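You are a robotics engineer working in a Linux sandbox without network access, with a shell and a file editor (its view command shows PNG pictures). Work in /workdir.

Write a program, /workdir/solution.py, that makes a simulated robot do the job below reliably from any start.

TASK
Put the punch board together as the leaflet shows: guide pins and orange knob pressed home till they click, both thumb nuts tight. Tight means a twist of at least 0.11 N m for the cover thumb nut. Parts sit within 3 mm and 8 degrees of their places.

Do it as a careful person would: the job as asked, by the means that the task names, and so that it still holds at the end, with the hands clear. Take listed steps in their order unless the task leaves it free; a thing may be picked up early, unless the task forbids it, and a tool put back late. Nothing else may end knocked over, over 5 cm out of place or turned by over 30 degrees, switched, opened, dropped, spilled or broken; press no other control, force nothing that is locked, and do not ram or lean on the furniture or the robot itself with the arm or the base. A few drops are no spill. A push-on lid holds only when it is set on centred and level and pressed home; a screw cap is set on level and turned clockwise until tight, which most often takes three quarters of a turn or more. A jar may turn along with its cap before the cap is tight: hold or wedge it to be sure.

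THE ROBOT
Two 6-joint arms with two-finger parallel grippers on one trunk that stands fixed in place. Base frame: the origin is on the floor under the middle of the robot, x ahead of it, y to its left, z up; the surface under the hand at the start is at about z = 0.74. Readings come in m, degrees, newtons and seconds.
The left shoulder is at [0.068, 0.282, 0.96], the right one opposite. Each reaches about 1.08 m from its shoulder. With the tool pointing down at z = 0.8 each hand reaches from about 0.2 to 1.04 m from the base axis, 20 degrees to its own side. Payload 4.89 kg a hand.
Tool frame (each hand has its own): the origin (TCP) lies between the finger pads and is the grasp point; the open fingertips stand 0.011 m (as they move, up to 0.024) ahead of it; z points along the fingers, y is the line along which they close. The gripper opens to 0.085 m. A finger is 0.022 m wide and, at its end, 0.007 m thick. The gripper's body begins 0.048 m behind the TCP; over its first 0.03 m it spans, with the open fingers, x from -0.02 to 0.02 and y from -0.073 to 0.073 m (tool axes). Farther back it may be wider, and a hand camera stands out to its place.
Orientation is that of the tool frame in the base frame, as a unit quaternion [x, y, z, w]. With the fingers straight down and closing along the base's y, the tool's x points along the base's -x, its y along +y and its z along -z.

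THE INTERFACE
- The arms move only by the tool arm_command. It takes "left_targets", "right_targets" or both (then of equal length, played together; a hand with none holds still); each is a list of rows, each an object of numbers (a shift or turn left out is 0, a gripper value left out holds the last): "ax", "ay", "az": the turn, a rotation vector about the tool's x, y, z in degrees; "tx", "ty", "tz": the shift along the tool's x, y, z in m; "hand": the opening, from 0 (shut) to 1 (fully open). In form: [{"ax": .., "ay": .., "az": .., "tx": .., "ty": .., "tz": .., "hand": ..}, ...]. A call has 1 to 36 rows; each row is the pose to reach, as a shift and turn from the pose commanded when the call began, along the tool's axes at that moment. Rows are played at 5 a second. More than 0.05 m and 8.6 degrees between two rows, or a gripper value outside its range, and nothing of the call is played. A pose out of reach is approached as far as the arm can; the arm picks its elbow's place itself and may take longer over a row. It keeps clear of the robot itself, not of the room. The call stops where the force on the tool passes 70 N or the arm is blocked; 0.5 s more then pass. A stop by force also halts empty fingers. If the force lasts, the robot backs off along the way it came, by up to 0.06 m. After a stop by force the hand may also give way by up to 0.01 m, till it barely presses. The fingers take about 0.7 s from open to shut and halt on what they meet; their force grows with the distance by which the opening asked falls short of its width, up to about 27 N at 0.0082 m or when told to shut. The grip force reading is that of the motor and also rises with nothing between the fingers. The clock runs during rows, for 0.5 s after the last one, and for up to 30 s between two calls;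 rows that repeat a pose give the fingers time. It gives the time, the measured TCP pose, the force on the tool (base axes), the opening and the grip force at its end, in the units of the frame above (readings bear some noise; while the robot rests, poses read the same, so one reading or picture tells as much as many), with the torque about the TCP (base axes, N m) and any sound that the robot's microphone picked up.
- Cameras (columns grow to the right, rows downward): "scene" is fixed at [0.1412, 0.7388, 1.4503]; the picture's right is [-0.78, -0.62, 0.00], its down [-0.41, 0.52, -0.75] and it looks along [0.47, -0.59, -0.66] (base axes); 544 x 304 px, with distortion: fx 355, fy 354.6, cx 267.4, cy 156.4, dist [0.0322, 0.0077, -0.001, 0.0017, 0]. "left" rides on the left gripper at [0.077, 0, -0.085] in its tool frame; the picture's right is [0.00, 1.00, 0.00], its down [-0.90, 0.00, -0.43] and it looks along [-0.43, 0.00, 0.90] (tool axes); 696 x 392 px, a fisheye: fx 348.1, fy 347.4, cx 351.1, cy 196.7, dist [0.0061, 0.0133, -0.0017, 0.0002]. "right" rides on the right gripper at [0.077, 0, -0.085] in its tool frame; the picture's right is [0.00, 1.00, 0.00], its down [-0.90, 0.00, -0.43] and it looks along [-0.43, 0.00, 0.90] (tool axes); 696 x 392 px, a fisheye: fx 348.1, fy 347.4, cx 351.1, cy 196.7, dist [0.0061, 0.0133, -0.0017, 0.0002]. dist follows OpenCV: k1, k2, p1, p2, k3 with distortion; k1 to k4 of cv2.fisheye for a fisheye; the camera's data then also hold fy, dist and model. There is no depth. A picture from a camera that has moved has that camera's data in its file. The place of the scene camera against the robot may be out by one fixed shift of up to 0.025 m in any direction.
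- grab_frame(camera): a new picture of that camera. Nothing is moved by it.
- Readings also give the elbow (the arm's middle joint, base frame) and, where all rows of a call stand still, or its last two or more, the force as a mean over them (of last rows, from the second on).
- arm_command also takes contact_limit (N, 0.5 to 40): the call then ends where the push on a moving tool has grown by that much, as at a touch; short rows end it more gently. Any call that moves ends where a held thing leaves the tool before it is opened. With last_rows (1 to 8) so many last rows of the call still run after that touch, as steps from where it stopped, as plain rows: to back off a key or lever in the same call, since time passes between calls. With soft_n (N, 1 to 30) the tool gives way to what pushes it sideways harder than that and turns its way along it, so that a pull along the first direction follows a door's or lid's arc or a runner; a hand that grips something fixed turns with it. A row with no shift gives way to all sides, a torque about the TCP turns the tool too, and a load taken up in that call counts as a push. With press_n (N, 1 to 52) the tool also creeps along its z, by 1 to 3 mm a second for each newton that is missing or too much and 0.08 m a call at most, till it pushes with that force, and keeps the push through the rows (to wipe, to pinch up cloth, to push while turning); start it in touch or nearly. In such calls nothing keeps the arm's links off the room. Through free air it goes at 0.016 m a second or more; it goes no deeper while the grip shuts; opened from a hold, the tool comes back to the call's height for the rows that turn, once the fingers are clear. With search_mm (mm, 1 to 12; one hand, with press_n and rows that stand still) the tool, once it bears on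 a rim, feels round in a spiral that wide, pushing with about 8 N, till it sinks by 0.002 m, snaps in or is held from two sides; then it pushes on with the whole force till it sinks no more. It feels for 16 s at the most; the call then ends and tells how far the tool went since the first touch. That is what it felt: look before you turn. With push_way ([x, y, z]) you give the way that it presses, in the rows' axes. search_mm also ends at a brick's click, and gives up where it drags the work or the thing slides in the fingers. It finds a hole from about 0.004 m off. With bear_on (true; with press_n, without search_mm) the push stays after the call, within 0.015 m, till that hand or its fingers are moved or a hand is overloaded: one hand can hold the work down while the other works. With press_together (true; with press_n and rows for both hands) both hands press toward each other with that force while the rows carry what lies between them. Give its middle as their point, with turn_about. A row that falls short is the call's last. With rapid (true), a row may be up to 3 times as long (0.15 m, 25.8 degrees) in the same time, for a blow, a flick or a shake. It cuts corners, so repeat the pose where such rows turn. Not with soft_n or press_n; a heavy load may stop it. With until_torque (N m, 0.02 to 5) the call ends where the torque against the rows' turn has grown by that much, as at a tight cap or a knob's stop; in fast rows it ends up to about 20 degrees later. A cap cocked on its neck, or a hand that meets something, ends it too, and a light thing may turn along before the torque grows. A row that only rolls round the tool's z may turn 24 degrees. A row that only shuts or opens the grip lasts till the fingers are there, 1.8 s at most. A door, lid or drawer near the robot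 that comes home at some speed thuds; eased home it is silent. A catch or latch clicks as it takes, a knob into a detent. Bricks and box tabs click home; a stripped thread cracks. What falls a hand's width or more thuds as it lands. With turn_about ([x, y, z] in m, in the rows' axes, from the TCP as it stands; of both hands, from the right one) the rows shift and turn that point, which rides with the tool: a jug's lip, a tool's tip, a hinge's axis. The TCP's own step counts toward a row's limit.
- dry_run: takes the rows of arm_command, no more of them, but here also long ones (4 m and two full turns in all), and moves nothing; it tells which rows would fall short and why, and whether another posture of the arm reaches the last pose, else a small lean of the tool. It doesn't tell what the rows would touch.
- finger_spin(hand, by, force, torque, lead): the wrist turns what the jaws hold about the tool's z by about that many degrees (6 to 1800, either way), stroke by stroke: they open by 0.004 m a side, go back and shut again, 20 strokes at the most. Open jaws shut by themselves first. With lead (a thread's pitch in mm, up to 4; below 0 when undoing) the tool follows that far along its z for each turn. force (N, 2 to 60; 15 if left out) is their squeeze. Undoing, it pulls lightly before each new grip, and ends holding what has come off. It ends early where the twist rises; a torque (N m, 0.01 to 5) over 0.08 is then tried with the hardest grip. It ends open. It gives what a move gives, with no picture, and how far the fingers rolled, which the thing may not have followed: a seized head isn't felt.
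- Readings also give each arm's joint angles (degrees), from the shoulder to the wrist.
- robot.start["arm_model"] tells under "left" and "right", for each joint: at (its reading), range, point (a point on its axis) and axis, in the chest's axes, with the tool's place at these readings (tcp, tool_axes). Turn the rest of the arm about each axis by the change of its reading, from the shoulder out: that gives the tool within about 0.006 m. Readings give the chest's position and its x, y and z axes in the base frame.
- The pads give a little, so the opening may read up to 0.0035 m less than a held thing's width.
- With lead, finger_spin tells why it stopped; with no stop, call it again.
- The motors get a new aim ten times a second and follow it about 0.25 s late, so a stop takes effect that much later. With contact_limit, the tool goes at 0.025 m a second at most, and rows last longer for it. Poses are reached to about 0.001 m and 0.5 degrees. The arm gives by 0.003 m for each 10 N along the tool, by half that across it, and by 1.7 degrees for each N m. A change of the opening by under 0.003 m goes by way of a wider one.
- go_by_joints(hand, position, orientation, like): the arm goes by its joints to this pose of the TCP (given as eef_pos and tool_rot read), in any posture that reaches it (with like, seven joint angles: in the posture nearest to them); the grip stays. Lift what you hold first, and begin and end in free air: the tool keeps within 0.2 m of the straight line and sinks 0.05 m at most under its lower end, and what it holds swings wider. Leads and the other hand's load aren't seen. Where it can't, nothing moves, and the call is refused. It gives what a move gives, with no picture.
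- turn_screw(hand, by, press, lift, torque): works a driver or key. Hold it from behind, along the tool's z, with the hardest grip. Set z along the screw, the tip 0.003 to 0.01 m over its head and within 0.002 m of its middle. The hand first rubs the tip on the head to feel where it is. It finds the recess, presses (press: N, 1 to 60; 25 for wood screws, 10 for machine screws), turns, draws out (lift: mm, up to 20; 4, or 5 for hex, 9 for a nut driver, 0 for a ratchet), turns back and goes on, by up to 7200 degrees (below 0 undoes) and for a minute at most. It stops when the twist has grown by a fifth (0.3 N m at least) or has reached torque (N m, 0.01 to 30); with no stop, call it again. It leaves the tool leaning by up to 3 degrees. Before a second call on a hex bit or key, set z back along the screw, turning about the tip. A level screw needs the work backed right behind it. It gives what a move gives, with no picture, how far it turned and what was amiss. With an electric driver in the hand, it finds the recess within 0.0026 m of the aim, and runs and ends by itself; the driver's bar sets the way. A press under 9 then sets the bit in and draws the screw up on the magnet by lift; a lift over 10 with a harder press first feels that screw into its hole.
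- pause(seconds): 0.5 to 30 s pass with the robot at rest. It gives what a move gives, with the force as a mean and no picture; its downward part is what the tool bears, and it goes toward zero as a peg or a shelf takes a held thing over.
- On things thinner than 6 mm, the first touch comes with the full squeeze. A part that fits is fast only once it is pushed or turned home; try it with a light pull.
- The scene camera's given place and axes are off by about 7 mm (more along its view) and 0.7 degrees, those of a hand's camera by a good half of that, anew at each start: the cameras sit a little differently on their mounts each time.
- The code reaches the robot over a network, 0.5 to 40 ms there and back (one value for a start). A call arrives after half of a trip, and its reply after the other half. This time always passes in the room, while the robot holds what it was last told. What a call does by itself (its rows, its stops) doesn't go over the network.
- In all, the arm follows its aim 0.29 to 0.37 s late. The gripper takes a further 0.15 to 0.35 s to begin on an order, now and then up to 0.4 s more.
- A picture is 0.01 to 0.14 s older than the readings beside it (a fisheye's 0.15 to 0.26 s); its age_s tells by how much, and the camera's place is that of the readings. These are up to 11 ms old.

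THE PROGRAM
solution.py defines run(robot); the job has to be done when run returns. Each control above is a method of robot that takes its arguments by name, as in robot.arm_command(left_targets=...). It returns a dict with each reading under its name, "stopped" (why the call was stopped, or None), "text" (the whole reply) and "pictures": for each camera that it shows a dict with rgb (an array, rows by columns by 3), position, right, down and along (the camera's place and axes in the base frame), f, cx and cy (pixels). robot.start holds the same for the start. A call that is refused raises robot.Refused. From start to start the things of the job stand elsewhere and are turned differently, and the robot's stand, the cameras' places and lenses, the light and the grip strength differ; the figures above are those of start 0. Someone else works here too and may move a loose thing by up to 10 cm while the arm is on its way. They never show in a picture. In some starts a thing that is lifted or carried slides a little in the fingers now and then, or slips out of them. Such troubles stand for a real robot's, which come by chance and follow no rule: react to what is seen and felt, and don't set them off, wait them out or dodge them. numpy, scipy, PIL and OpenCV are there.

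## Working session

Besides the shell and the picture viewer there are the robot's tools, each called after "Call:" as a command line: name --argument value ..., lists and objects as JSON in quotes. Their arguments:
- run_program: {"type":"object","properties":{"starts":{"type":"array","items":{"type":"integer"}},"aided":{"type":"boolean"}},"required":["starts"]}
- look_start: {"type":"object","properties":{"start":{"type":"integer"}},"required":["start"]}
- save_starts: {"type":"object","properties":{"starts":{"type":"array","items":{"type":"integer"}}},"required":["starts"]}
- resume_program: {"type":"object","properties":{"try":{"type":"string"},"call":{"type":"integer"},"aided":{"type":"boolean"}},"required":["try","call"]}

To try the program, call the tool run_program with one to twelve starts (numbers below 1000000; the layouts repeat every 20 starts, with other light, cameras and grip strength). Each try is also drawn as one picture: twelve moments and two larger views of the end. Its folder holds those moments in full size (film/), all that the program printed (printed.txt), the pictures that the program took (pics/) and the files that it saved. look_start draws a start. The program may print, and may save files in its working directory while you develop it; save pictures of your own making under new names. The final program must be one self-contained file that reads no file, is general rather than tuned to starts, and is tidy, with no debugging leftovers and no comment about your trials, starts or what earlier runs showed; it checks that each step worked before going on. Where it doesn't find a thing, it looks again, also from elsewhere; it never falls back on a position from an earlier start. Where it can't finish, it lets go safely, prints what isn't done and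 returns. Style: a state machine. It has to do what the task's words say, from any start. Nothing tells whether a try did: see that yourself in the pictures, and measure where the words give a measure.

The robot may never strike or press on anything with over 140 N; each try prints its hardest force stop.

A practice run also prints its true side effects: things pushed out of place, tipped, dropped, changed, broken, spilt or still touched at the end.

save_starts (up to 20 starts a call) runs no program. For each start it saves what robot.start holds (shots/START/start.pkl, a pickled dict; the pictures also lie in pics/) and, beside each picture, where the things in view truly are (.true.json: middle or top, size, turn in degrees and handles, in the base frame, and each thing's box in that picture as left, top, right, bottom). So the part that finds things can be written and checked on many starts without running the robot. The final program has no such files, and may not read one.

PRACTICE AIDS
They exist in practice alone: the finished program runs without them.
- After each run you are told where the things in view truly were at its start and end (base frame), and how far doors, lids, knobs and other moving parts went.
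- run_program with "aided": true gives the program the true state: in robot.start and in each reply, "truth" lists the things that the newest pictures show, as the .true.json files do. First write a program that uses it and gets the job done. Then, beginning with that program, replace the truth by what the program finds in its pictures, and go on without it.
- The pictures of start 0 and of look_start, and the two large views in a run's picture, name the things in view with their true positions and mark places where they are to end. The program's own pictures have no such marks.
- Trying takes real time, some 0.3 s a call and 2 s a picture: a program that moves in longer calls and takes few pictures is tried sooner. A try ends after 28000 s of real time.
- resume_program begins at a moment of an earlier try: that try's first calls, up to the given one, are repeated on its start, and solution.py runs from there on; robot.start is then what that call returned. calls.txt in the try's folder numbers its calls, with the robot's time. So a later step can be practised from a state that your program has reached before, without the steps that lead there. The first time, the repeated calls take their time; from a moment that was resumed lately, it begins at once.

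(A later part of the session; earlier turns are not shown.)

```bash
cd /workdir && wc -l src/*.py && cat src/a_geometry.py src/b_shapes.py
```

```text
  256 src/a_geometry.py
  116 src/b_shapes.py
  123 src/c_fit.py
   69 src/c_relief.py
  137 src/d_arm.py
  145 src/e_parts.py
  100 src/f_cell.py
  153 src/g_find.py
  117 src/h_plan.py
  373 src/i_job.py
 1589 total
import re
from collections import Counter, namedtuple
from functools import cache, cached_property
from itertools import product

import cv2
import numpy as np
from scipy import ndimage
from scipy.spatial import cKDTree
from scipy.spatial.transform import Rotation

# ---------------------------------------------------------------- geometry
# Lengths are in mm, angles in degrees, poses are 4 x 4 matrices.

UP = np.array([0.0, 0.0, 1.0])


def shift(x=0.0, y=0.0, z=0.0):
    pose = np.eye(4)
    pose[:3, 3] = x, y, z
    return pose


def turn(x=0.0, y=0.0, z=0.0):
    pose = np.eye(4)
    pose[:3, :3] = cv2.Rodrigues(np.radians([x, y, z]))[0]
    return pose


def inv(pose):
    out = np.eye(4)
    out[:3, :3] = pose[:3, :3].T
    out[:3, 3] = -pose[:3, :3].T @ pose[:3, 3]
    return out


def apply(pose, points):
    return np.asarray(points, float) @ pose[:3, :3].T + pose[:3, 3]


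def placed(pose, position):
    out = pose.copy()
    out[:3, 3] = position
    return out


def nudge(step):
    return shift(*step[:3]) @ turn(*step[3:6])


def turn_of(pose):
    return Rotation.from_matrix(pose[:3, :3]).as_rotvec(degrees=True)


def gap(a, b):
    """The distance and the angle between two poses."""
    return np.linalg.norm(a[:3, 3] - b[:3, 3]), np.linalg.norm(turn_of(inv(a) @ b))


def unit(vectors):
    return vectors / (np.linalg.norm(vectors, axis=-1, keepdims=True) + 1e-12)


def angle(a, b):
    return np.degrees(np.arccos(np.clip(unit(a) @ unit(b), -1, 1)))


def heading(vector):
    return np.degrees(np.arctan2(vector[1], vector[0]))


def wrap(degrees):
    return (degrees + 180) % 360 - 180


def swing(a, b):
    """The shortest turn that brings direction a to direction b."""
    return turn(*unit(np.cross(a, b)) * angle(a, b))


class View:
    """A picture, with the pose and the lens of its camera."""

    def __init__(self, picture, camera):
        self.rgb, self.given = picture["rgb"], camera
        self.lens = np.array([picture["f"], picture.get("fy", picture["f"]), picture["cx"], picture["cy"]])
        self.dist = np.array(picture["dist"], float)
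        self.blind = np.zeros(self.rgb.shape[:2], np.uint8)
        self.correct(np.zeros(10))

    def correct(self, mount):
        """Takes over a calibration: shift, turn, focal length, centre and distortion."""
        self.pose = self.given @ nudge(mount)
        self.eye = self.pose[:3, 3]
        self.focal = self.lens[:2] * (1 + mount[6] / 100)
        self.centre = self.lens[2:] + mount[7:9]
        self.k = self.dist[:4] + [mount[9] / 100, 0, 0, 0]

    def stretch(self, theta):
        t, k = theta * theta, self.k
        return 1 + t * (k[0] + t * (k[1] + t * (k[2] + t * k[3])))

    def project(self, points):
        q = (points - self.eye) @ self.pose[:3, :3]
        r = np.hypot(q[..., 0], q[..., 1]) + 1e-9
        theta = np.arctan2(r, q[..., 2])
        return q[..., :2] * (theta * self.stretch(theta) / r)[..., None] * self.focal + self.centre

    def rays(self, pixels):
        m = (pixels - self.centre) / self.focal
        bent = theta = np.hypot(m[..., 0], m[..., 1]) + 1e-9
        for _ in range(8):
            theta = bent / self.stretch(theta)
        q = np.concatenate([m * (np.sin(theta) / bent)[..., None], np.cos(theta)[..., None]], -1)
        return q @ self.pose[:3, :3].T

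    def on_level(self, pixels, z):
        rays = self.rays(pixels)
        return self.eye + rays * ((z - self.eye[2]) / np.minimum(rays[..., 2], -1e-3))[..., None]

    def mask(self, shape, pose, border):
        """Marks the part of the picture that a shape covers as blind."""
        for corners in shape.corners:
            points = np.array([k * corners[:, None] + (1 - k) * corners for k in (0.25, 0.5)]).reshape(-1, 3)
            hull = cv2.convexHull(np.round(self.project(apply(pose, points))).astype(np.int32))
            cv2.fillConvexPoly(self.blind, hull, 1)
            cv2.polylines(self.blind, [hull], True, 1, border)

    def shows(self, pixels, border=4):
        rows, columns = self.blind.shape
        u, v = pixels[..., 0], pixels[..., 1]
        inside = (u > border) & (u < columns - 1 - border) & (v > border) & (v < rows - 1 - border)
        return inside & (self.blind[np.where(inside, v, 0).astype(int), np.where(inside, u, 0).astype(int)] == 0)

    @cached_property
    def grey(self):
        """The colour of the table, which shows the camera's colour cast."""
        colours = self.rgb[::6, ::6][self.blind[::6, ::6] == 0].astype(float)
        warmth = (colours[:, 0] + 8) / (colours[:, 2] + 8)
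        return np.percentile(colours[warmth < 1.15 * np.percentile(warmth, 40)], 75, axis=0)

    def sample(self, pixels):
        pixels = pixels.astype(np.float32)
        return cv2.remap(self.rgb, pixels[..., 0], pixels[..., 1], cv2.INTER_CUBIC,
                         borderMode=cv2.BORDER_REPLICATE).astype(np.float32)


STEP, LIGHT_LINE, DARK_LINE = 0, 1, -1


class Shape:
    """A thing's form: convex solids, and points along the edges that a picture shows of it."""

    def __init__(self, spacing=1.5):
        self.spacing = spacing
        self.points, self.tangents = np.zeros((0, 3)), np.zeros((0, 3))
        self.kinds, self.ids = np.zeros(0, int), np.zeros(0, int)
        self.planes, self.starts = np.zeros((0, 4)), []
        self.corners, self.rods = [], []

    def add(self, points, tangents, kind):
        self.ids = np.append(self.ids, [len(self.points)] * len(points))
        self.kinds = np.append(self.kinds, [kind] * len(points))
        self.points = np.vstack([self.points, points])
        self.tangents = np.vstack([self.tangents, np.broadcast_to(tangents, points.shape)])
        return self

    def spread(self, length, least=2):
        count = max(least, int(length / self.spacing + 0.618))
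        return (np.arange(count) + 0.5) / count

    def line(self, a, b, kind=STEP):
        a, b = np.array(a, float), np.array(b, float)
        return self.add(a + np.outer(self.spread(np.linalg.norm(b - a)), b - a), unit(b - a), kind)

    def outline(self, polygon, z):
        for a, b in zip(polygon, polygon[1:] + polygon[:1]):
            self.line((*a, z), (*b, z))
        return self

    def ring(self, x, y, z, radius, kind=STEP):
        a = 2 * np.pi * self.spread(2 * np.pi * radius, 16)
        c, s = np.cos(a), np.sin(a)
        return self.add(np.c_[x + radius * c, y + radius * s, z + 0 * a], np.c_[-s, c, 0 * a], kind)

    def solid(self, polygon, low, high):
        """An upright prism over a convex, anticlockwise polygon."""
        p = np.array(polygon, float)
        normals = unit((np.roll(p, -1, 0) - p) @ [[0, -1], [1, 0]])
        sides = np.c_[normals, np.zeros(len(p)), (normals * p).sum(1)]
        self.starts.append(len(self.planes))
        self.planes = np.vstack([self.planes, sides, [0, 0, 1, high], [0, 0, -1, -low]])
        self.corners.append(np.array([(*xy, z) for xy in p for z in (low, high)]))
        return self

    def frame(self, polygon, low, high):
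        for xy in polygon:
            self.line((*xy, low), (*xy, high))
        return self.outline(polygon, low).outline(polygon, high)

    def prism(self, polygon, low, high):
        return self.solid(polygon, low, high).frame(polygon, low, high)

    def rod(self, x, y, radius, low, high, rims=True):
        a = np.arange(12) * np.pi / 6
        self.rods.append((x, y, radius, low + (high - low) * self.spread(high - low)))
        if rims:
            self.ring(x, y, low, radius).ring(x, y, high, radius)
        return self.solid(np.c_[x + radius * np.cos(a), y + radius * np.sin(a)], low, high)

    def hides(self, points, eye, margin=-0.05):
        """Which of the points lie behind the solids, seen from the eye."""
        room = self.planes[:, 3] + margin - points @ self.planes[:, :3].T
        rate = (eye - points) @ self.planes[:, :3].T + 1e-9
        enter = np.maximum.reduceat(np.where(rate < 0, room / rate, 0), self.starts, 1)
        leave = np.minimum.reduceat(np.where(rate > 0, room / rate, 1), self.starts, 1)
        return (enter < leave).any(1)

    def distances(self, points):
        """About how far each point is from each solid; below 0 inside."""
        return np.maximum.reduceat(points @ self.planes[:, :3].T - self.planes[:, 3], self.starts, 1)

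    @cached_property
    def skin(self):
        sides = [(x + radius * np.cos(a), y + radius * np.sin(a), z)
                 for x, y, radius, heights in self.rods for z in heights[::2] for a in np.arange(6) * np.pi / 3]
        return np.vstack([self.points, *self.corners, *sides])

    @cached_property
    def middle(self):
        return (self.skin.min(0) + self.skin.max(0)) / 2

    @cached_property
    def radius(self):
        return np.linalg.norm(self.skin - self.middle, axis=1).max()

    def edges(self, eye):
        """The edge points in sight of the eye, with their tangents, kinds and edge numbers."""
        parts = [(self.points, self.tangents, self.kinds, self.ids)]
        for x, y, radius, heights in self.rods:
            towards = np.arctan2(eye[1] - y, eye[0] - x)
            half = np.arccos(min(1.0, radius / (np.hypot(eye[0] - x, eye[1] - y) + 1e-9)))
            for a in (towards - half, towards + half) if half > 0.8 else ():
                foot = np.array([x + radius * np.cos(a), y + radius * np.sin(a), 0])
                n = len(heights)
                parts.append((foot + np.outer(heights, UP), np.tile(UP, (n, 1)),
                              np.full(n, STEP), np.full(n, -len(parts))))
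        parts = [np.concatenate(column) for column in zip(*parts)]
        seen = ~self.hides(parts[0], eye)
        return [column[seen] for column in parts]


def box(x0, x1, y0, y1):
    return [(x0, y0), (x1, y0), (x1, y1), (x0, y1)]


# ---------------------------------------------------------------- the things of the job

TABLE = 740.0
DOWN = turn(y=180)
CAMERA = shift(77, 0, -85) @ turn(y=-25.5) @ turn(z=90)


def base_shape():
    plate, pocket = box(-129.8, 129.8, -93.9, 93.9), box(-25, 25, 18.9, 68.9)
    s = Shape(3).solid(plate, 0, 4.6).frame(plate, 0, 10).outline(pocket, 10).outline(pocket, 4.6)
    for side in (box(-129.8, -25, -93.9, 93.9), box(25, 129.8, -93.9, 93.9),
                 box(-26, 26, -93.9, 18.9), box(-26, 26, 68.9, 93.9)):
        s.solid(side, 0, 10)
    for x in (-50, 50):
        s.rod(x, 55, 3, 10, 62, False).ring(x, 55, 10, 3).ring(x, 55, 64, 1.4)
    for x in (-117, 117):
        s.rod(x, 55, 3, 10, 16, False).ring(x, 55, 10, 3)
    for x in -25.4 * np.arange(1, 5):
        s.line((x, -64, 10), (x, 13, 10), LIGHT_LINE).ring(x, -71.1, 10, 3.9, LIGHT_LINE)
    s.line((8, 12, 10), (94, -74, 10), DARK_LINE).line((-129, 16, 10), (129, 16, 10))
    return s.prism(box(102.2, 121.8, 73.2, 92.8), 10, 32).ring(112, 83, 32, 7.2)


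def die_shape():
    plate, block = box(-23.9, 23.9, -23.9, 23.9), box(-23.9, 23.9, -2, 23.9)
    s = Shape().solid(plate, 0, 4.9).solid(block, 0, 14.8)
    s.outline(plate, 0.5).outline(box(-23.9, 23.9, -23.9, -2), 4.9).outline(block, 14.8)
    for side in (-1, 1):
        for y, low, high in ((-23.9, 0.5, 4.9), (-2, 4.9, 14.8), (23.9, 0.5, 14.8)):
            s.line((23.9 * side, y, low), (23.9 * side, y, high))
        s.ring(13 * side, 10.9, 14.8, 3.5).line((0, -17.3, 4.9), (14.2 * side, -2, 4.9))
    return s


def punch_shape():
    s = Shape().prism(box(-22, 22, -10.6, 11), 19.1, 29).prism(box(-15, 15, -27.8, -10.6), 19.1, 29)
    s.prism([(0, -26.8), (12.9, -13.4), (-12.9, -13.4)], 0, 19.1).rod(0, -14.9, 5, 29, 35)
    return s.ring(0, -14.9, 35.5, 3.6).ring(-13, 0, 29, 3.7).ring(13, 0, 29, 3.7)


def cover_shape():
    s = Shape(2).frame(box(-62, 62, -25.9, 25.9), 30, 33.3).ring(0, -4.9, 33.3, 16.7)
    for side in (box(-62, -14, -25.9, 25.9), box(14, 62, -25.9, 25.9), box(-15, 15, -25.9, -19), box(-15, 15, 9, 25.9)):
        s.solid(side, 30, 33.3)
    s.prism(box(-38, 38, 23, 25.9), 0.9, 30).prism(box(-38, 38, -25.9, -23), 0.9, 30)
    for x in (-50, 50):
        s.prism(box(x - 11.7, x + 11.7, -1.7, 21.7), 0, 30).ring(x, 10, 33.3, 4.55)
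    return s


def fence_shape():
    return Shape(2).prism(box(-51.3, 51.3, -12.8, 12.8), 0, 9.7).ring(-28.5, 0, 9.7, 4.05).ring(38.5, 0, 9.7, 3.85)


def pin_shape():
    return Shape().rod(0, 0, 3, 2, 35.5, False).ring(0, 0, 0, 1.4).ring(0, 0, 37.5, 1.4)


def spring_shape():
    return Shape(1).rod(0, 0, 5.8, 0.3, 13.5).ring(0, 0, 0.3, 4.5).ring(0, 0, 13.5, 4.5)


def nut_shape():
    s = Shape().rod(0, 0, 9, 0, 3).rod(0, 0, 11, 3, 13).ring(0, 0, 14, 10)
    return s.ring(0, 0, 0, 3.3).ring(0, 0, 14, 3.3)


def knob_shape():
    return Shape().rod(0, 0, 15, 0, 21.4).rod(0, 0, 13.1, 21.4, 25, False).ring(0, 0, 25, 13.1).ring(0, 0, 0, 5.4)


def stylus_shape():
    s = Shape(2).rod(0, 0, 6, 0, 72, False).rod(0, 0, 1.1, 92, 103, False)
    return s.ring(0, 0, 0, 6).ring(0, 0, 91, 3).ring(0, 0, 105, 2.2)


def leaflet_shape():
    s = Shape(6).solid(box(-210, 210, -4, 300), -4, 0).solid(box(-210, 210, 75, 225), -130, 0)
    s.outline(box(-210, 210, 0, 300), 0)
    for y in (8, 95, 182, 269):
        s.line((-201.5, y, 0), (201.5, y, 0), DARK_LINE)
    for x, low in ((-201.5, 8), (-100.7, 8), (0, 95), (100.7, 95), (201.5, 8)):
        s.line((x, low, 0), (x, 269, 0), DARK_LINE)
    return s


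def board_shape(stands=(), blocks=()):
    s = Shape(4).prism(box(-130, 130, -120, 120), 0, 6)
    s.spacing = 1.5
    for x, y, half, top, bore in stands:
        s.prism(box(x - half, x + half, y - half, y + half), 6, top).ring(x, y, top, bore)
    for outline, top in blocks:
        s.prism(outline, 6, top)
    return s


def fingertips(width):
    """How far the fingertips stand ahead of the TCP."""
    return np.sqrt(57.15 ** 2 - (width / 2 - 5.7) ** 2) - 32.8


@cache
def hand_shape(width, whole=True):
    """The fingers at an opening and, if whole, the gripper's body, the camera and the wrist too."""
    s, y, tip = Shape(5), width / 2, fingertips(width)
    for half, inner, outer, low, high in ((11, y, y + 7.5, tip - 38, tip), (7.5, y + 7, y + 14, tip - 42, tip - 7),
                                          (19.5, y, y + 32, tip - 58, tip - 42),
                                          (19.5, 0.6 * y, min(73, y + 48), -60, tip - 55)):
        s.prism(box(-half, half, inner, outer), low, high).prism(box(-half, half, -outer, -inner), low, high)
    if whole:
        s.spacing = 15
        s.prism(box(-20, 20, -73, 73), -78, -48).prism(box(-38, 38, -60, 60), -145, -78)
        s.prism(box(30, 100, -24, 24), -125, -72).rod(0, 0, 48, -300, -145)
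    return s
```

```bash
cd /workdir && cat src/c_fit.py src/c_relief.py src/d_arm.py
```

```text
# ---------------------------------------------------------------- fitting shapes to pictures

class Trace:
    """The edges of a shape as a view should show them, and where the view does show them."""

    def __init__(self, view, shape, pose, others=()):
        points, tangents, kinds, ids = shape.edges(apply(inv(pose), view.eye))
        world = apply(pose, points)
        pixels = view.project(world)
        along = view.project(world + 0.1 * tangents @ pose[:3, :3].T) - pixels
        length = np.linalg.norm(along, axis=1) * np.linalg.norm(world - view.eye, axis=1) / view.focal[0] / 0.1
        keep = view.shows(pixels) & (length > 0.15)
        for other in others:
            back = inv(other.pose)
            keep &= ~other.shape.hides(apply(back, world), apply(back, view.eye), -0.6)
        self.view, self.share = view, length[keep].sum() / (length.sum() + 1e-9)
        self.points, self.kinds, self.ids, self.pixels = points[keep], kinds[keep], ids[keep], pixels[keep]
        self.length = np.minimum(length[keep], 1)
        self.along = unit(along[keep])
        self.normals = self.along @ [[0, 1], [-1, 0]]

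    def crowded(self):
        """Where two edges run so close that the picture can't tell them apart."""
        i, j = cKDTree(self.pixels).query_pairs(5.0, output_type="ndarray").T
        apart = np.abs(((self.pixels[i] - self.pixels[j]) * self.normals[i]).sum(1))
        parallel = np.abs((self.normals[i] * self.normals[j]).sum(1)) > 0.9
        pair = (self.ids[i] != self.ids[j]) & parallel & (apart < 2.5)
        return np.isin(np.arange(len(self.pixels)), np.r_[i[pair], j[pair]])

    def response(self, profile):
        step = np.linalg.norm(profile[:, 5:-1] + profile[:, 4:-2] - profile[:, 2:-4] - profile[:, 1:-5], axis=2) / 3
        grey = profile.mean(2)
        ridge = (2 * grey[:, 3:-3] - grey[:, :-6] - grey[:, 6:]) * self.kinds[:, None]
        return np.where(self.kinds[:, None] == STEP, step, ridge)

    def search(self, reach):
        """Looks across each edge, up to reach pixels either way, for the best step or line."""
        offsets = np.arange(-np.ceil(reach) - 2, np.ceil(reach) + 2.1, 0.5)
        across = self.pixels[:, None] + offsets[:, None] * self.normals[:, None]
        profile = sum(self.view.sample(across + s * self.along[:, None]) for s in (-1.2, 0, 1.2)) / 3
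        response, light = self.response(profile), self.response(255 * (profile / 255) ** 2.2)
        before, here, after = light[:, :-2], light[:, 1:-1], light[:, 2:]
        offsets = offsets[4:-4]
        contrast = np.maximum(response[:, 1:-1], 0) / (2.0 + 0.025 * profile[:, 4:-4].mean(2))
        quality = (here >= before) * (here > after) * contrast ** 2 / (1 + contrast ** 2)
        best = np.argmax(quality * (1 + 0.1 * np.log1p(contrast)) * np.exp(-0.7 * (offsets / reach) ** 2), 1)
        at = np.arange(len(best)), best
        bend = np.minimum(before[at] - 2 * here[at] + after[at], -1e-6)
        self.offset = offsets[best] + 0.5 * np.clip(0.5 * (before[at] - after[at]) / bend, -0.5, 0.5)
        self.found = self.pixels + self.offset[:, None] * self.normals
        self.quality = quality[at]
        self.worth = self.length * np.where(self.crowded(), 0.25, 1)
        return self

    def misses(self, pose):
        return ((self.view.project(apply(pose, self.points)) - self.found) * self.normals).sum(1)


def traces_of(shape, pose, views, reach, others=()):
    traces = [Trace(view, shape, pose, others) for view in views]
    return [trace.search(reach) for trace in traces if len(trace.points) > 5]


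def agreement(traces):
    """The share of the edges, 0 to 1, that the pictures show just where they should be."""
    hits = sum((t.worth * t.quality * np.exp(-0.5 * (t.offset / 0.8) ** 2)).sum() for t in traces)
    return hits / (sum(t.worth.sum() for t in traces) + 3)


def solve(misses, values, spreads, traces, scale):
    """Robust least squares; each value is drawn towards 0 according to its spread."""
    weights = np.concatenate([trace.worth * trace.quality for trace in traces])
    for _ in range(3):
        now = misses(values)
        slopes = np.array([misses(values + 1e-3 * e) - now for e in np.eye(len(values))]) / 1e-3
        weighted = slopes * weights / (1 + (now / scale) ** 2) ** 2
        pull = 1 / np.square(spreads)
        values = values - np.linalg.solve(weighted @ slopes.T + np.diag(pull), weighted @ now + pull * values)
    return values


def fit(shape, pose, views, spreads=(5, 5, 5, 5, 5, 5), reaches=(6, 4, 2.5, 1.5), others=(), pivot=None):
    """Moves a shape about a pivot till its edges lie on those in the views. Gives its pose and the agreement."""
    pivot = shift(*apply(pose, shape.middle)) if pivot is None else pivot
    values, inner = np.zeros(6), inv(pivot) @ pose

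    def misses(trial):
        moved = pivot @ nudge(trial) @ inner
        return np.concatenate([trace.misses(moved) for trace in traces])

    for reach in reaches:
        traces = traces_of(shape, pose, views, reach, others)
        if not traces:
            return pose, 0.0
        values = solve(misses, values, spreads, traces, 0.6 * reach)
        pose = pivot @ nudge(values) @ inner
    return pose, agreement(traces_of(shape, pose, views, 2, others))


def best_fit(shape, guesses, views, *how, **more):
    return max((fit(shape, pose, views, *how, **more) for pose in guesses), key=lambda f: f[1], default=(None, 0.0))


def calibrate(shape, pose, views, mount):
    """Fits a camera's mount and lens along with the pose of a level shape. Gives both and the agreement."""
    values = np.r_[np.zeros(6), mount]
    spreads = np.array([9, 9, 0.05, 0.01, 0.01, 5, 3, 3, 7, 0.6, 0.6, 0.6, 0.3, 1, 1, 0.2])

    def adopt(trial):
        for view in views:
            view.correct(trial[6:])
        return pose @ nudge(trial)

    def misses(trial):
        moved = adopt(trial)
        return np.concatenate([trace.misses(moved) for trace in traces])

    for reach in (12, 12, 8, 6, 4, 2.5, 1.5, 1.5):
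        traces = traces_of(shape, adopt(values), views, reach)
        values = solve(misses, values, spreads, traces, 0.6 * reach)
    return adopt(values), values[6:], agreement(traces)


# ---------------------------------------------------------------- searching the table

def edge_field(image):
    """The edges of an image, each as a vector at twice the edge's angle; soft shadows are left out."""
    image = cv2.GaussianBlur(image, (0, 0), 0.7)
    down, across = np.gradient(image, axis=(0, 1))
    field = np.stack([(across * across - down * down).sum(2), -2 * (across * down).sum(2)], -1)
    contrast = np.sqrt(np.linalg.norm(field, axis=2)) / (0.5 + 0.008 * image.mean(2))
    contrast = np.maximum(contrast - cv2.GaussianBlur(contrast, (0, 0), 2.5), 0) ** 2
    return (unit(field) * (contrast / (1 + contrast))[..., None]).astype(np.float32)


class Relief:
    """The edges that some views show, laid on levels above a patch of the table."""

    def __init__(self, views, low, high, cell, ground=None):
        self.cell, self.levels, self.layers = cell, {}, []
        self.grid = np.moveaxis(np.mgrid[low[0]:high[0]:cell, low[1]:high[1]:cell], 0, -1).astype(np.float32)
        heights = ground(self.grid) if ground else np.full(self.grid.shape[:2], TABLE)
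        self.ground = cv2.GaussianBlur(heights.astype(np.float32), (0, 0), 10 / cell)
        for view in views:
            height = view.eye[2] - TABLE
            first = np.maximum(view.eye[:2] - 1.3 * height, np.subtract(low, 40)).round()
            last = np.minimum(view.eye[:2] + 1.3 * height, np.add(high, 40))
            if min(last - first) < 20:
                continue
            x, y = np.mgrid[first[0]:last[0], first[1]:last[1]]
            floor = np.stack([x, y, 0 * x + TABLE], -1)
            pixels = view.project(floor)
            weight = view.shows(pixels) * 1e4 * height ** 4 / np.square(floor - view.eye).sum(2) ** 3
            layer = np.dstack([edge_field(view.sample(pixels)), np.ones(x.shape)]) * weight[..., None]
            self.layers.append((view.eye, first, cv2.GaussianBlur(layer.astype(np.float32), (0, 0), 0.6 * cell)))

    def level(self, z):
        if z not in self.levels:
            total = np.zeros(self.ground.shape + (3,), np.float32)
            for eye, first, layer in self.layers:
                scale = (eye[2] - TABLE) / (eye[2] - self.ground - z)
                row, column = (np.float32(eye[i] - first[i] + (self.grid[..., i] - eye[i]) * scale) for i in (0, 1))
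                total += cv2.remap(layer, column, row, cv2.INTER_LINEAR)
            self.levels[z] = [np.pad(total[..., i] / (total[..., 2] + 0.003), 64) for i in (0, 1)]
        return self.levels[z]

    def scores(self, points, tangents):
        rows, columns = self.ground.shape
        total = np.zeros((rows, columns), np.float32)
        for (x, y, z), (a, b, _) in zip(points, tangents):
            i, j = 64 + round(x / self.cell), 64 + round(y / self.cell)
            for field, factor in zip(self.level(5 * round(z / 5)), (a * a - b * b, 2 * a * b)):
                cv2.scaleAdd(field[i:i + rows, j:j + columns], factor, total, total)
        return total / np.square(tangents[:, :2]).sum()

    def search(self, shape, rest, count, span=360):
        """The likeliest poses of a shape that lies as rest says, placed anywhere and turned within span."""
        points, tangents = shape.edges(apply(inv(rest), [0, 0, 600]))[:2]
        points, tangents = apply(rest, points), tangents @ rest[:3, :3].T
        flat = np.flatnonzero((np.abs(tangents[:, 2]) < 0.9) & (points[:, 2] < 90))
        flat = flat[np.linspace(0, len(flat) - 1, min(len(flat), 90)).astype(int)]
        steps = 1 + int(np.radians(span) * np.linalg.norm(points[flat, :2], axis=1).mean() / self.cell / 2)
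        best, yaws = np.zeros(self.ground.shape, np.float32), np.zeros(self.ground.shape, np.float32)
        for yaw in (np.arange(steps) / steps - 0.5) * span:
            scores = self.scores(apply(turn(z=yaw), points[flat]), apply(turn(z=yaw), tangents[flat]))
            yaws[scores > best] = yaw
            best = np.maximum(best, scores)
        peaks = np.argwhere((best == ndimage.maximum_filter(best, 9)) & (best > 0.05))
        peaks = sorted(map(tuple, peaks), key=lambda peak: -best[peak])[:count]
        return [shift(*self.grid[p], self.ground[p]) @ turn(z=yaws[p]) @ rest for p in peaks]


# ---------------------------------------------------------------- an arm

FULL_STRETCH = 812.0
POSE_SCATTER = np.diag(np.square([0.45, 0.45, 0.45, 0.12, 0.12, 0.12]))


class Dropped(Exception):
    """What the hand held has slipped out of it."""


class Arm:
    """One arm with its gripper and its camera."""

    def __init__(self, robot, side):
        self.robot, self.side = robot, side
        self.sign = 1 if side == "left" else -1
        self.shoulder = 1000 * (np.array(robot.start["arm_model"][side]["point"][0]) + robot.start["chest position"])
        self.home = shift(430, 480 * self.sign, 980) @ DOWN
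        self.mount = np.zeros(10)
        self.holding = self.clicked = False
        self.note(robot.start)
        self.opening = self.width

    def note(self, reply):
        self.tool = shift(*np.array(reply[self.side + "_eef_pos"]) * 1000)
        self.tool[:3, :3] = Rotation.from_quat(reply[self.side + "_tool_rot"]).as_matrix()
        self.aim, self.doubt = self.tool, 4 * POSE_SCATTER
        self.width = 1000 * reply[self.side + "_width"]
        self.force = np.array(reply.get(self.side + "_mean force", reply[self.side + "_force"]))
        self.clicked |= bool(re.search("heard:.*(snap|click)", reply.get("text", "")))
        devnote(self, reply)  #DEV
        return reply

    def posture(self, tool):
        """How far the arm must stretch for a pose, its pan, its wrist's roll and its wrist's joints."""
        wrist = apply(tool, [0, 0, -242])
        out = wrist - self.shoulder
        pan = heading(out) + self.sign * np.degrees(np.arcsin(134 / max(134, np.hypot(*out[:2]))))
        across = turn(z=pan)[:3, 1]
        ahead = unit(np.cross(tool[:3, 2], across))
        inner = wrist - 100 * ahead
        outer = inner + self.sign * 134 * across
        roll = np.degrees(np.arctan2(-ahead @ tool[:3, 1], -ahead @ tool[:3, 0]))
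        return np.linalg.norm(outer - self.shoulder), pan, roll, np.array([inner, outer])

    def reaches(self, tool, spare=0.0):
        stretch, _, roll, joints = self.posture(tool)
        ahead = np.hypot(*(joints[1] - self.shoulder)[:2])
        return stretch < FULL_STRETCH - spare and ahead > 190 and abs(roll) < 168 and joints[0, 2] > TABLE + 85

    def drawn_in(self, tool):
        """The pose, shifted towards the shoulder as far as it is out of reach."""
        beyond = max(0.0, self.posture(tool)[0] - FULL_STRETCH + 3)
        return shift(*1.1 * beyond * unit((self.shoulder - tool[:3, 3])[:2])) @ tool

    def lean_and_yaw(self, tool):
        """A pose's turn as a lean and a yaw, counted so that the wrist never has to pass its stop."""
        lean = swing(-UP, tool[:3, 2])
        _, pan, roll, _ = self.posture(tool)
        yaw = heading(-(inv(lean) @ tool)[:3, 0])
        return np.r_[turn_of(lean)[:2], pan + roll + wrap(yaw - pan - roll)]

    def path(self, goals, step):
        """Poses about step mm apart on straight lines through the goals; long steps ease in and out."""
        poses = [self.aim]
        for goal in goals:
            a, b = (np.r_[pose[:3, 3], self.lean_and_yaw(pose)] for pose in (poses[-1], goal))
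            count = int(max(np.linalg.norm((b - a)[:3]) / step, np.linalg.norm((b - a)[3:]) / 7)) + 1
            strides = np.r_[0.4, np.ones(count - 1), 0.5, 0.2] if step > 5 else np.ones(count)
            between = a + np.outer(np.cumsum(strides) / strides.sum(), b - a)
            poses += [shift(*v[:3]) @ turn(v[3], v[4]) @ turn(z=v[5]) @ DOWN for v in between]
        return poses[1:]

    def follow(self, step, aim, doubt):
        """Rows count from the commanded pose, which the readings show only roughly: this keeps track of it."""
        back = inv(step)
        carry = np.kron(np.eye(2), back[:3, :3])
        carry[:3, 3:] = np.radians(np.cross(back[:3, 3], back[:3, :3].T).T)
        doubt = carry @ doubt @ carry.T + 0.02 * POSE_SCATTER
        miss = inv(aim @ step) @ self.tool
        miss = np.r_[miss[:3, 3], turn_of(miss)]
        weight = np.linalg.inv(doubt + POSE_SCATTER)
        if miss @ weight @ miss < 60:
            self.aim, self.doubt = aim @ step @ nudge(doubt @ weight @ miss), doubt - doubt @ weight @ doubt
        else: log('   aim lost', miss)  #DEV

    def play(self, poses, width=None, **options):
        self.opening = self.opening if width is None else float(np.clip(width, 0, 85))
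        for chunk in np.array_split(poses, (len(poses) + 35) // 36):
            aim, doubt, rows = self.aim, self.doubt, []
            for step in inv(aim) @ chunk:
                row = dict(zip(("tx", "ty", "tz", "ax", "ay", "az"), np.r_[step[:3, 3] / 1000, turn_of(step)].tolist()))
                rows.append(row if width is None else dict(row, hand=self.opening / 85))
            reply = self.note(self.robot.arm_command(**{self.side + "_targets": rows}, **options))
            if self.holding and (self.width < 2.5 or "left the tool" in reply["text"]):
                raise Dropped
            if reply["stopped"]:
                break
            if "press_n" not in options:
                self.follow(step, aim, doubt)
        return reply

    def move(self, *goals, step=42, rest=1, width=None, **options):
        """Goes through the goals in straight lines, step mm a row, and rests for some rows."""
        poses = self.path(goals, step) or [self.aim]
        return self.play(poses + poses[-1:] * rest, width, **options)

    def grip(self, width):
        return self.move(rest=2, width=width)

    def feel(self, goal, step, force=4):
        """Goes slowly towards the goal. Tells whether a touch stopped it."""
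        return bool(self.move(goal, step=step, contact_limit=force)["stopped"])

    def press(self, force, **options):
        """Presses straight down and eases off again."""
        self.move(rest=10, press_n=force, push_way=(-self.tool[2, :3]).tolist(), **options)
        log('   pressed', force, self.tool[:3, 3], self.force, self.clicked)  #DEV
        for _ in range(4):
            if self.force[2] > 2:
                self.move(shift(z=0.5 * self.force[2] + 0.5) @ self.aim, step=4, rest=2)

    def view(self):
        view = View(self.robot.grab_frame(camera=self.side)["pictures"][self.side], self.tool @ CAMERA)
        view.side, view.tool = self.side, self.tool
        view.correct(self.mount)
        view.mask(hand_shape(round(self.width), False), self.tool, 5 if self.mount.any() else 35)
        devview(self, view)  #DEV
        return view


def viewpoint(target, distance, yaw, pitch=0.0, roll=0.0):
    """The tool pose that shows the target a little above the middle of the picture, clear of the fingers."""
    tool = turn(z=yaw) @ turn(y=-pitch) @ turn(x=roll) @ DOWN
    return placed(tool, target - apply(tool @ CAMERA @ turn(x=8), [0, 0, distance]))
```

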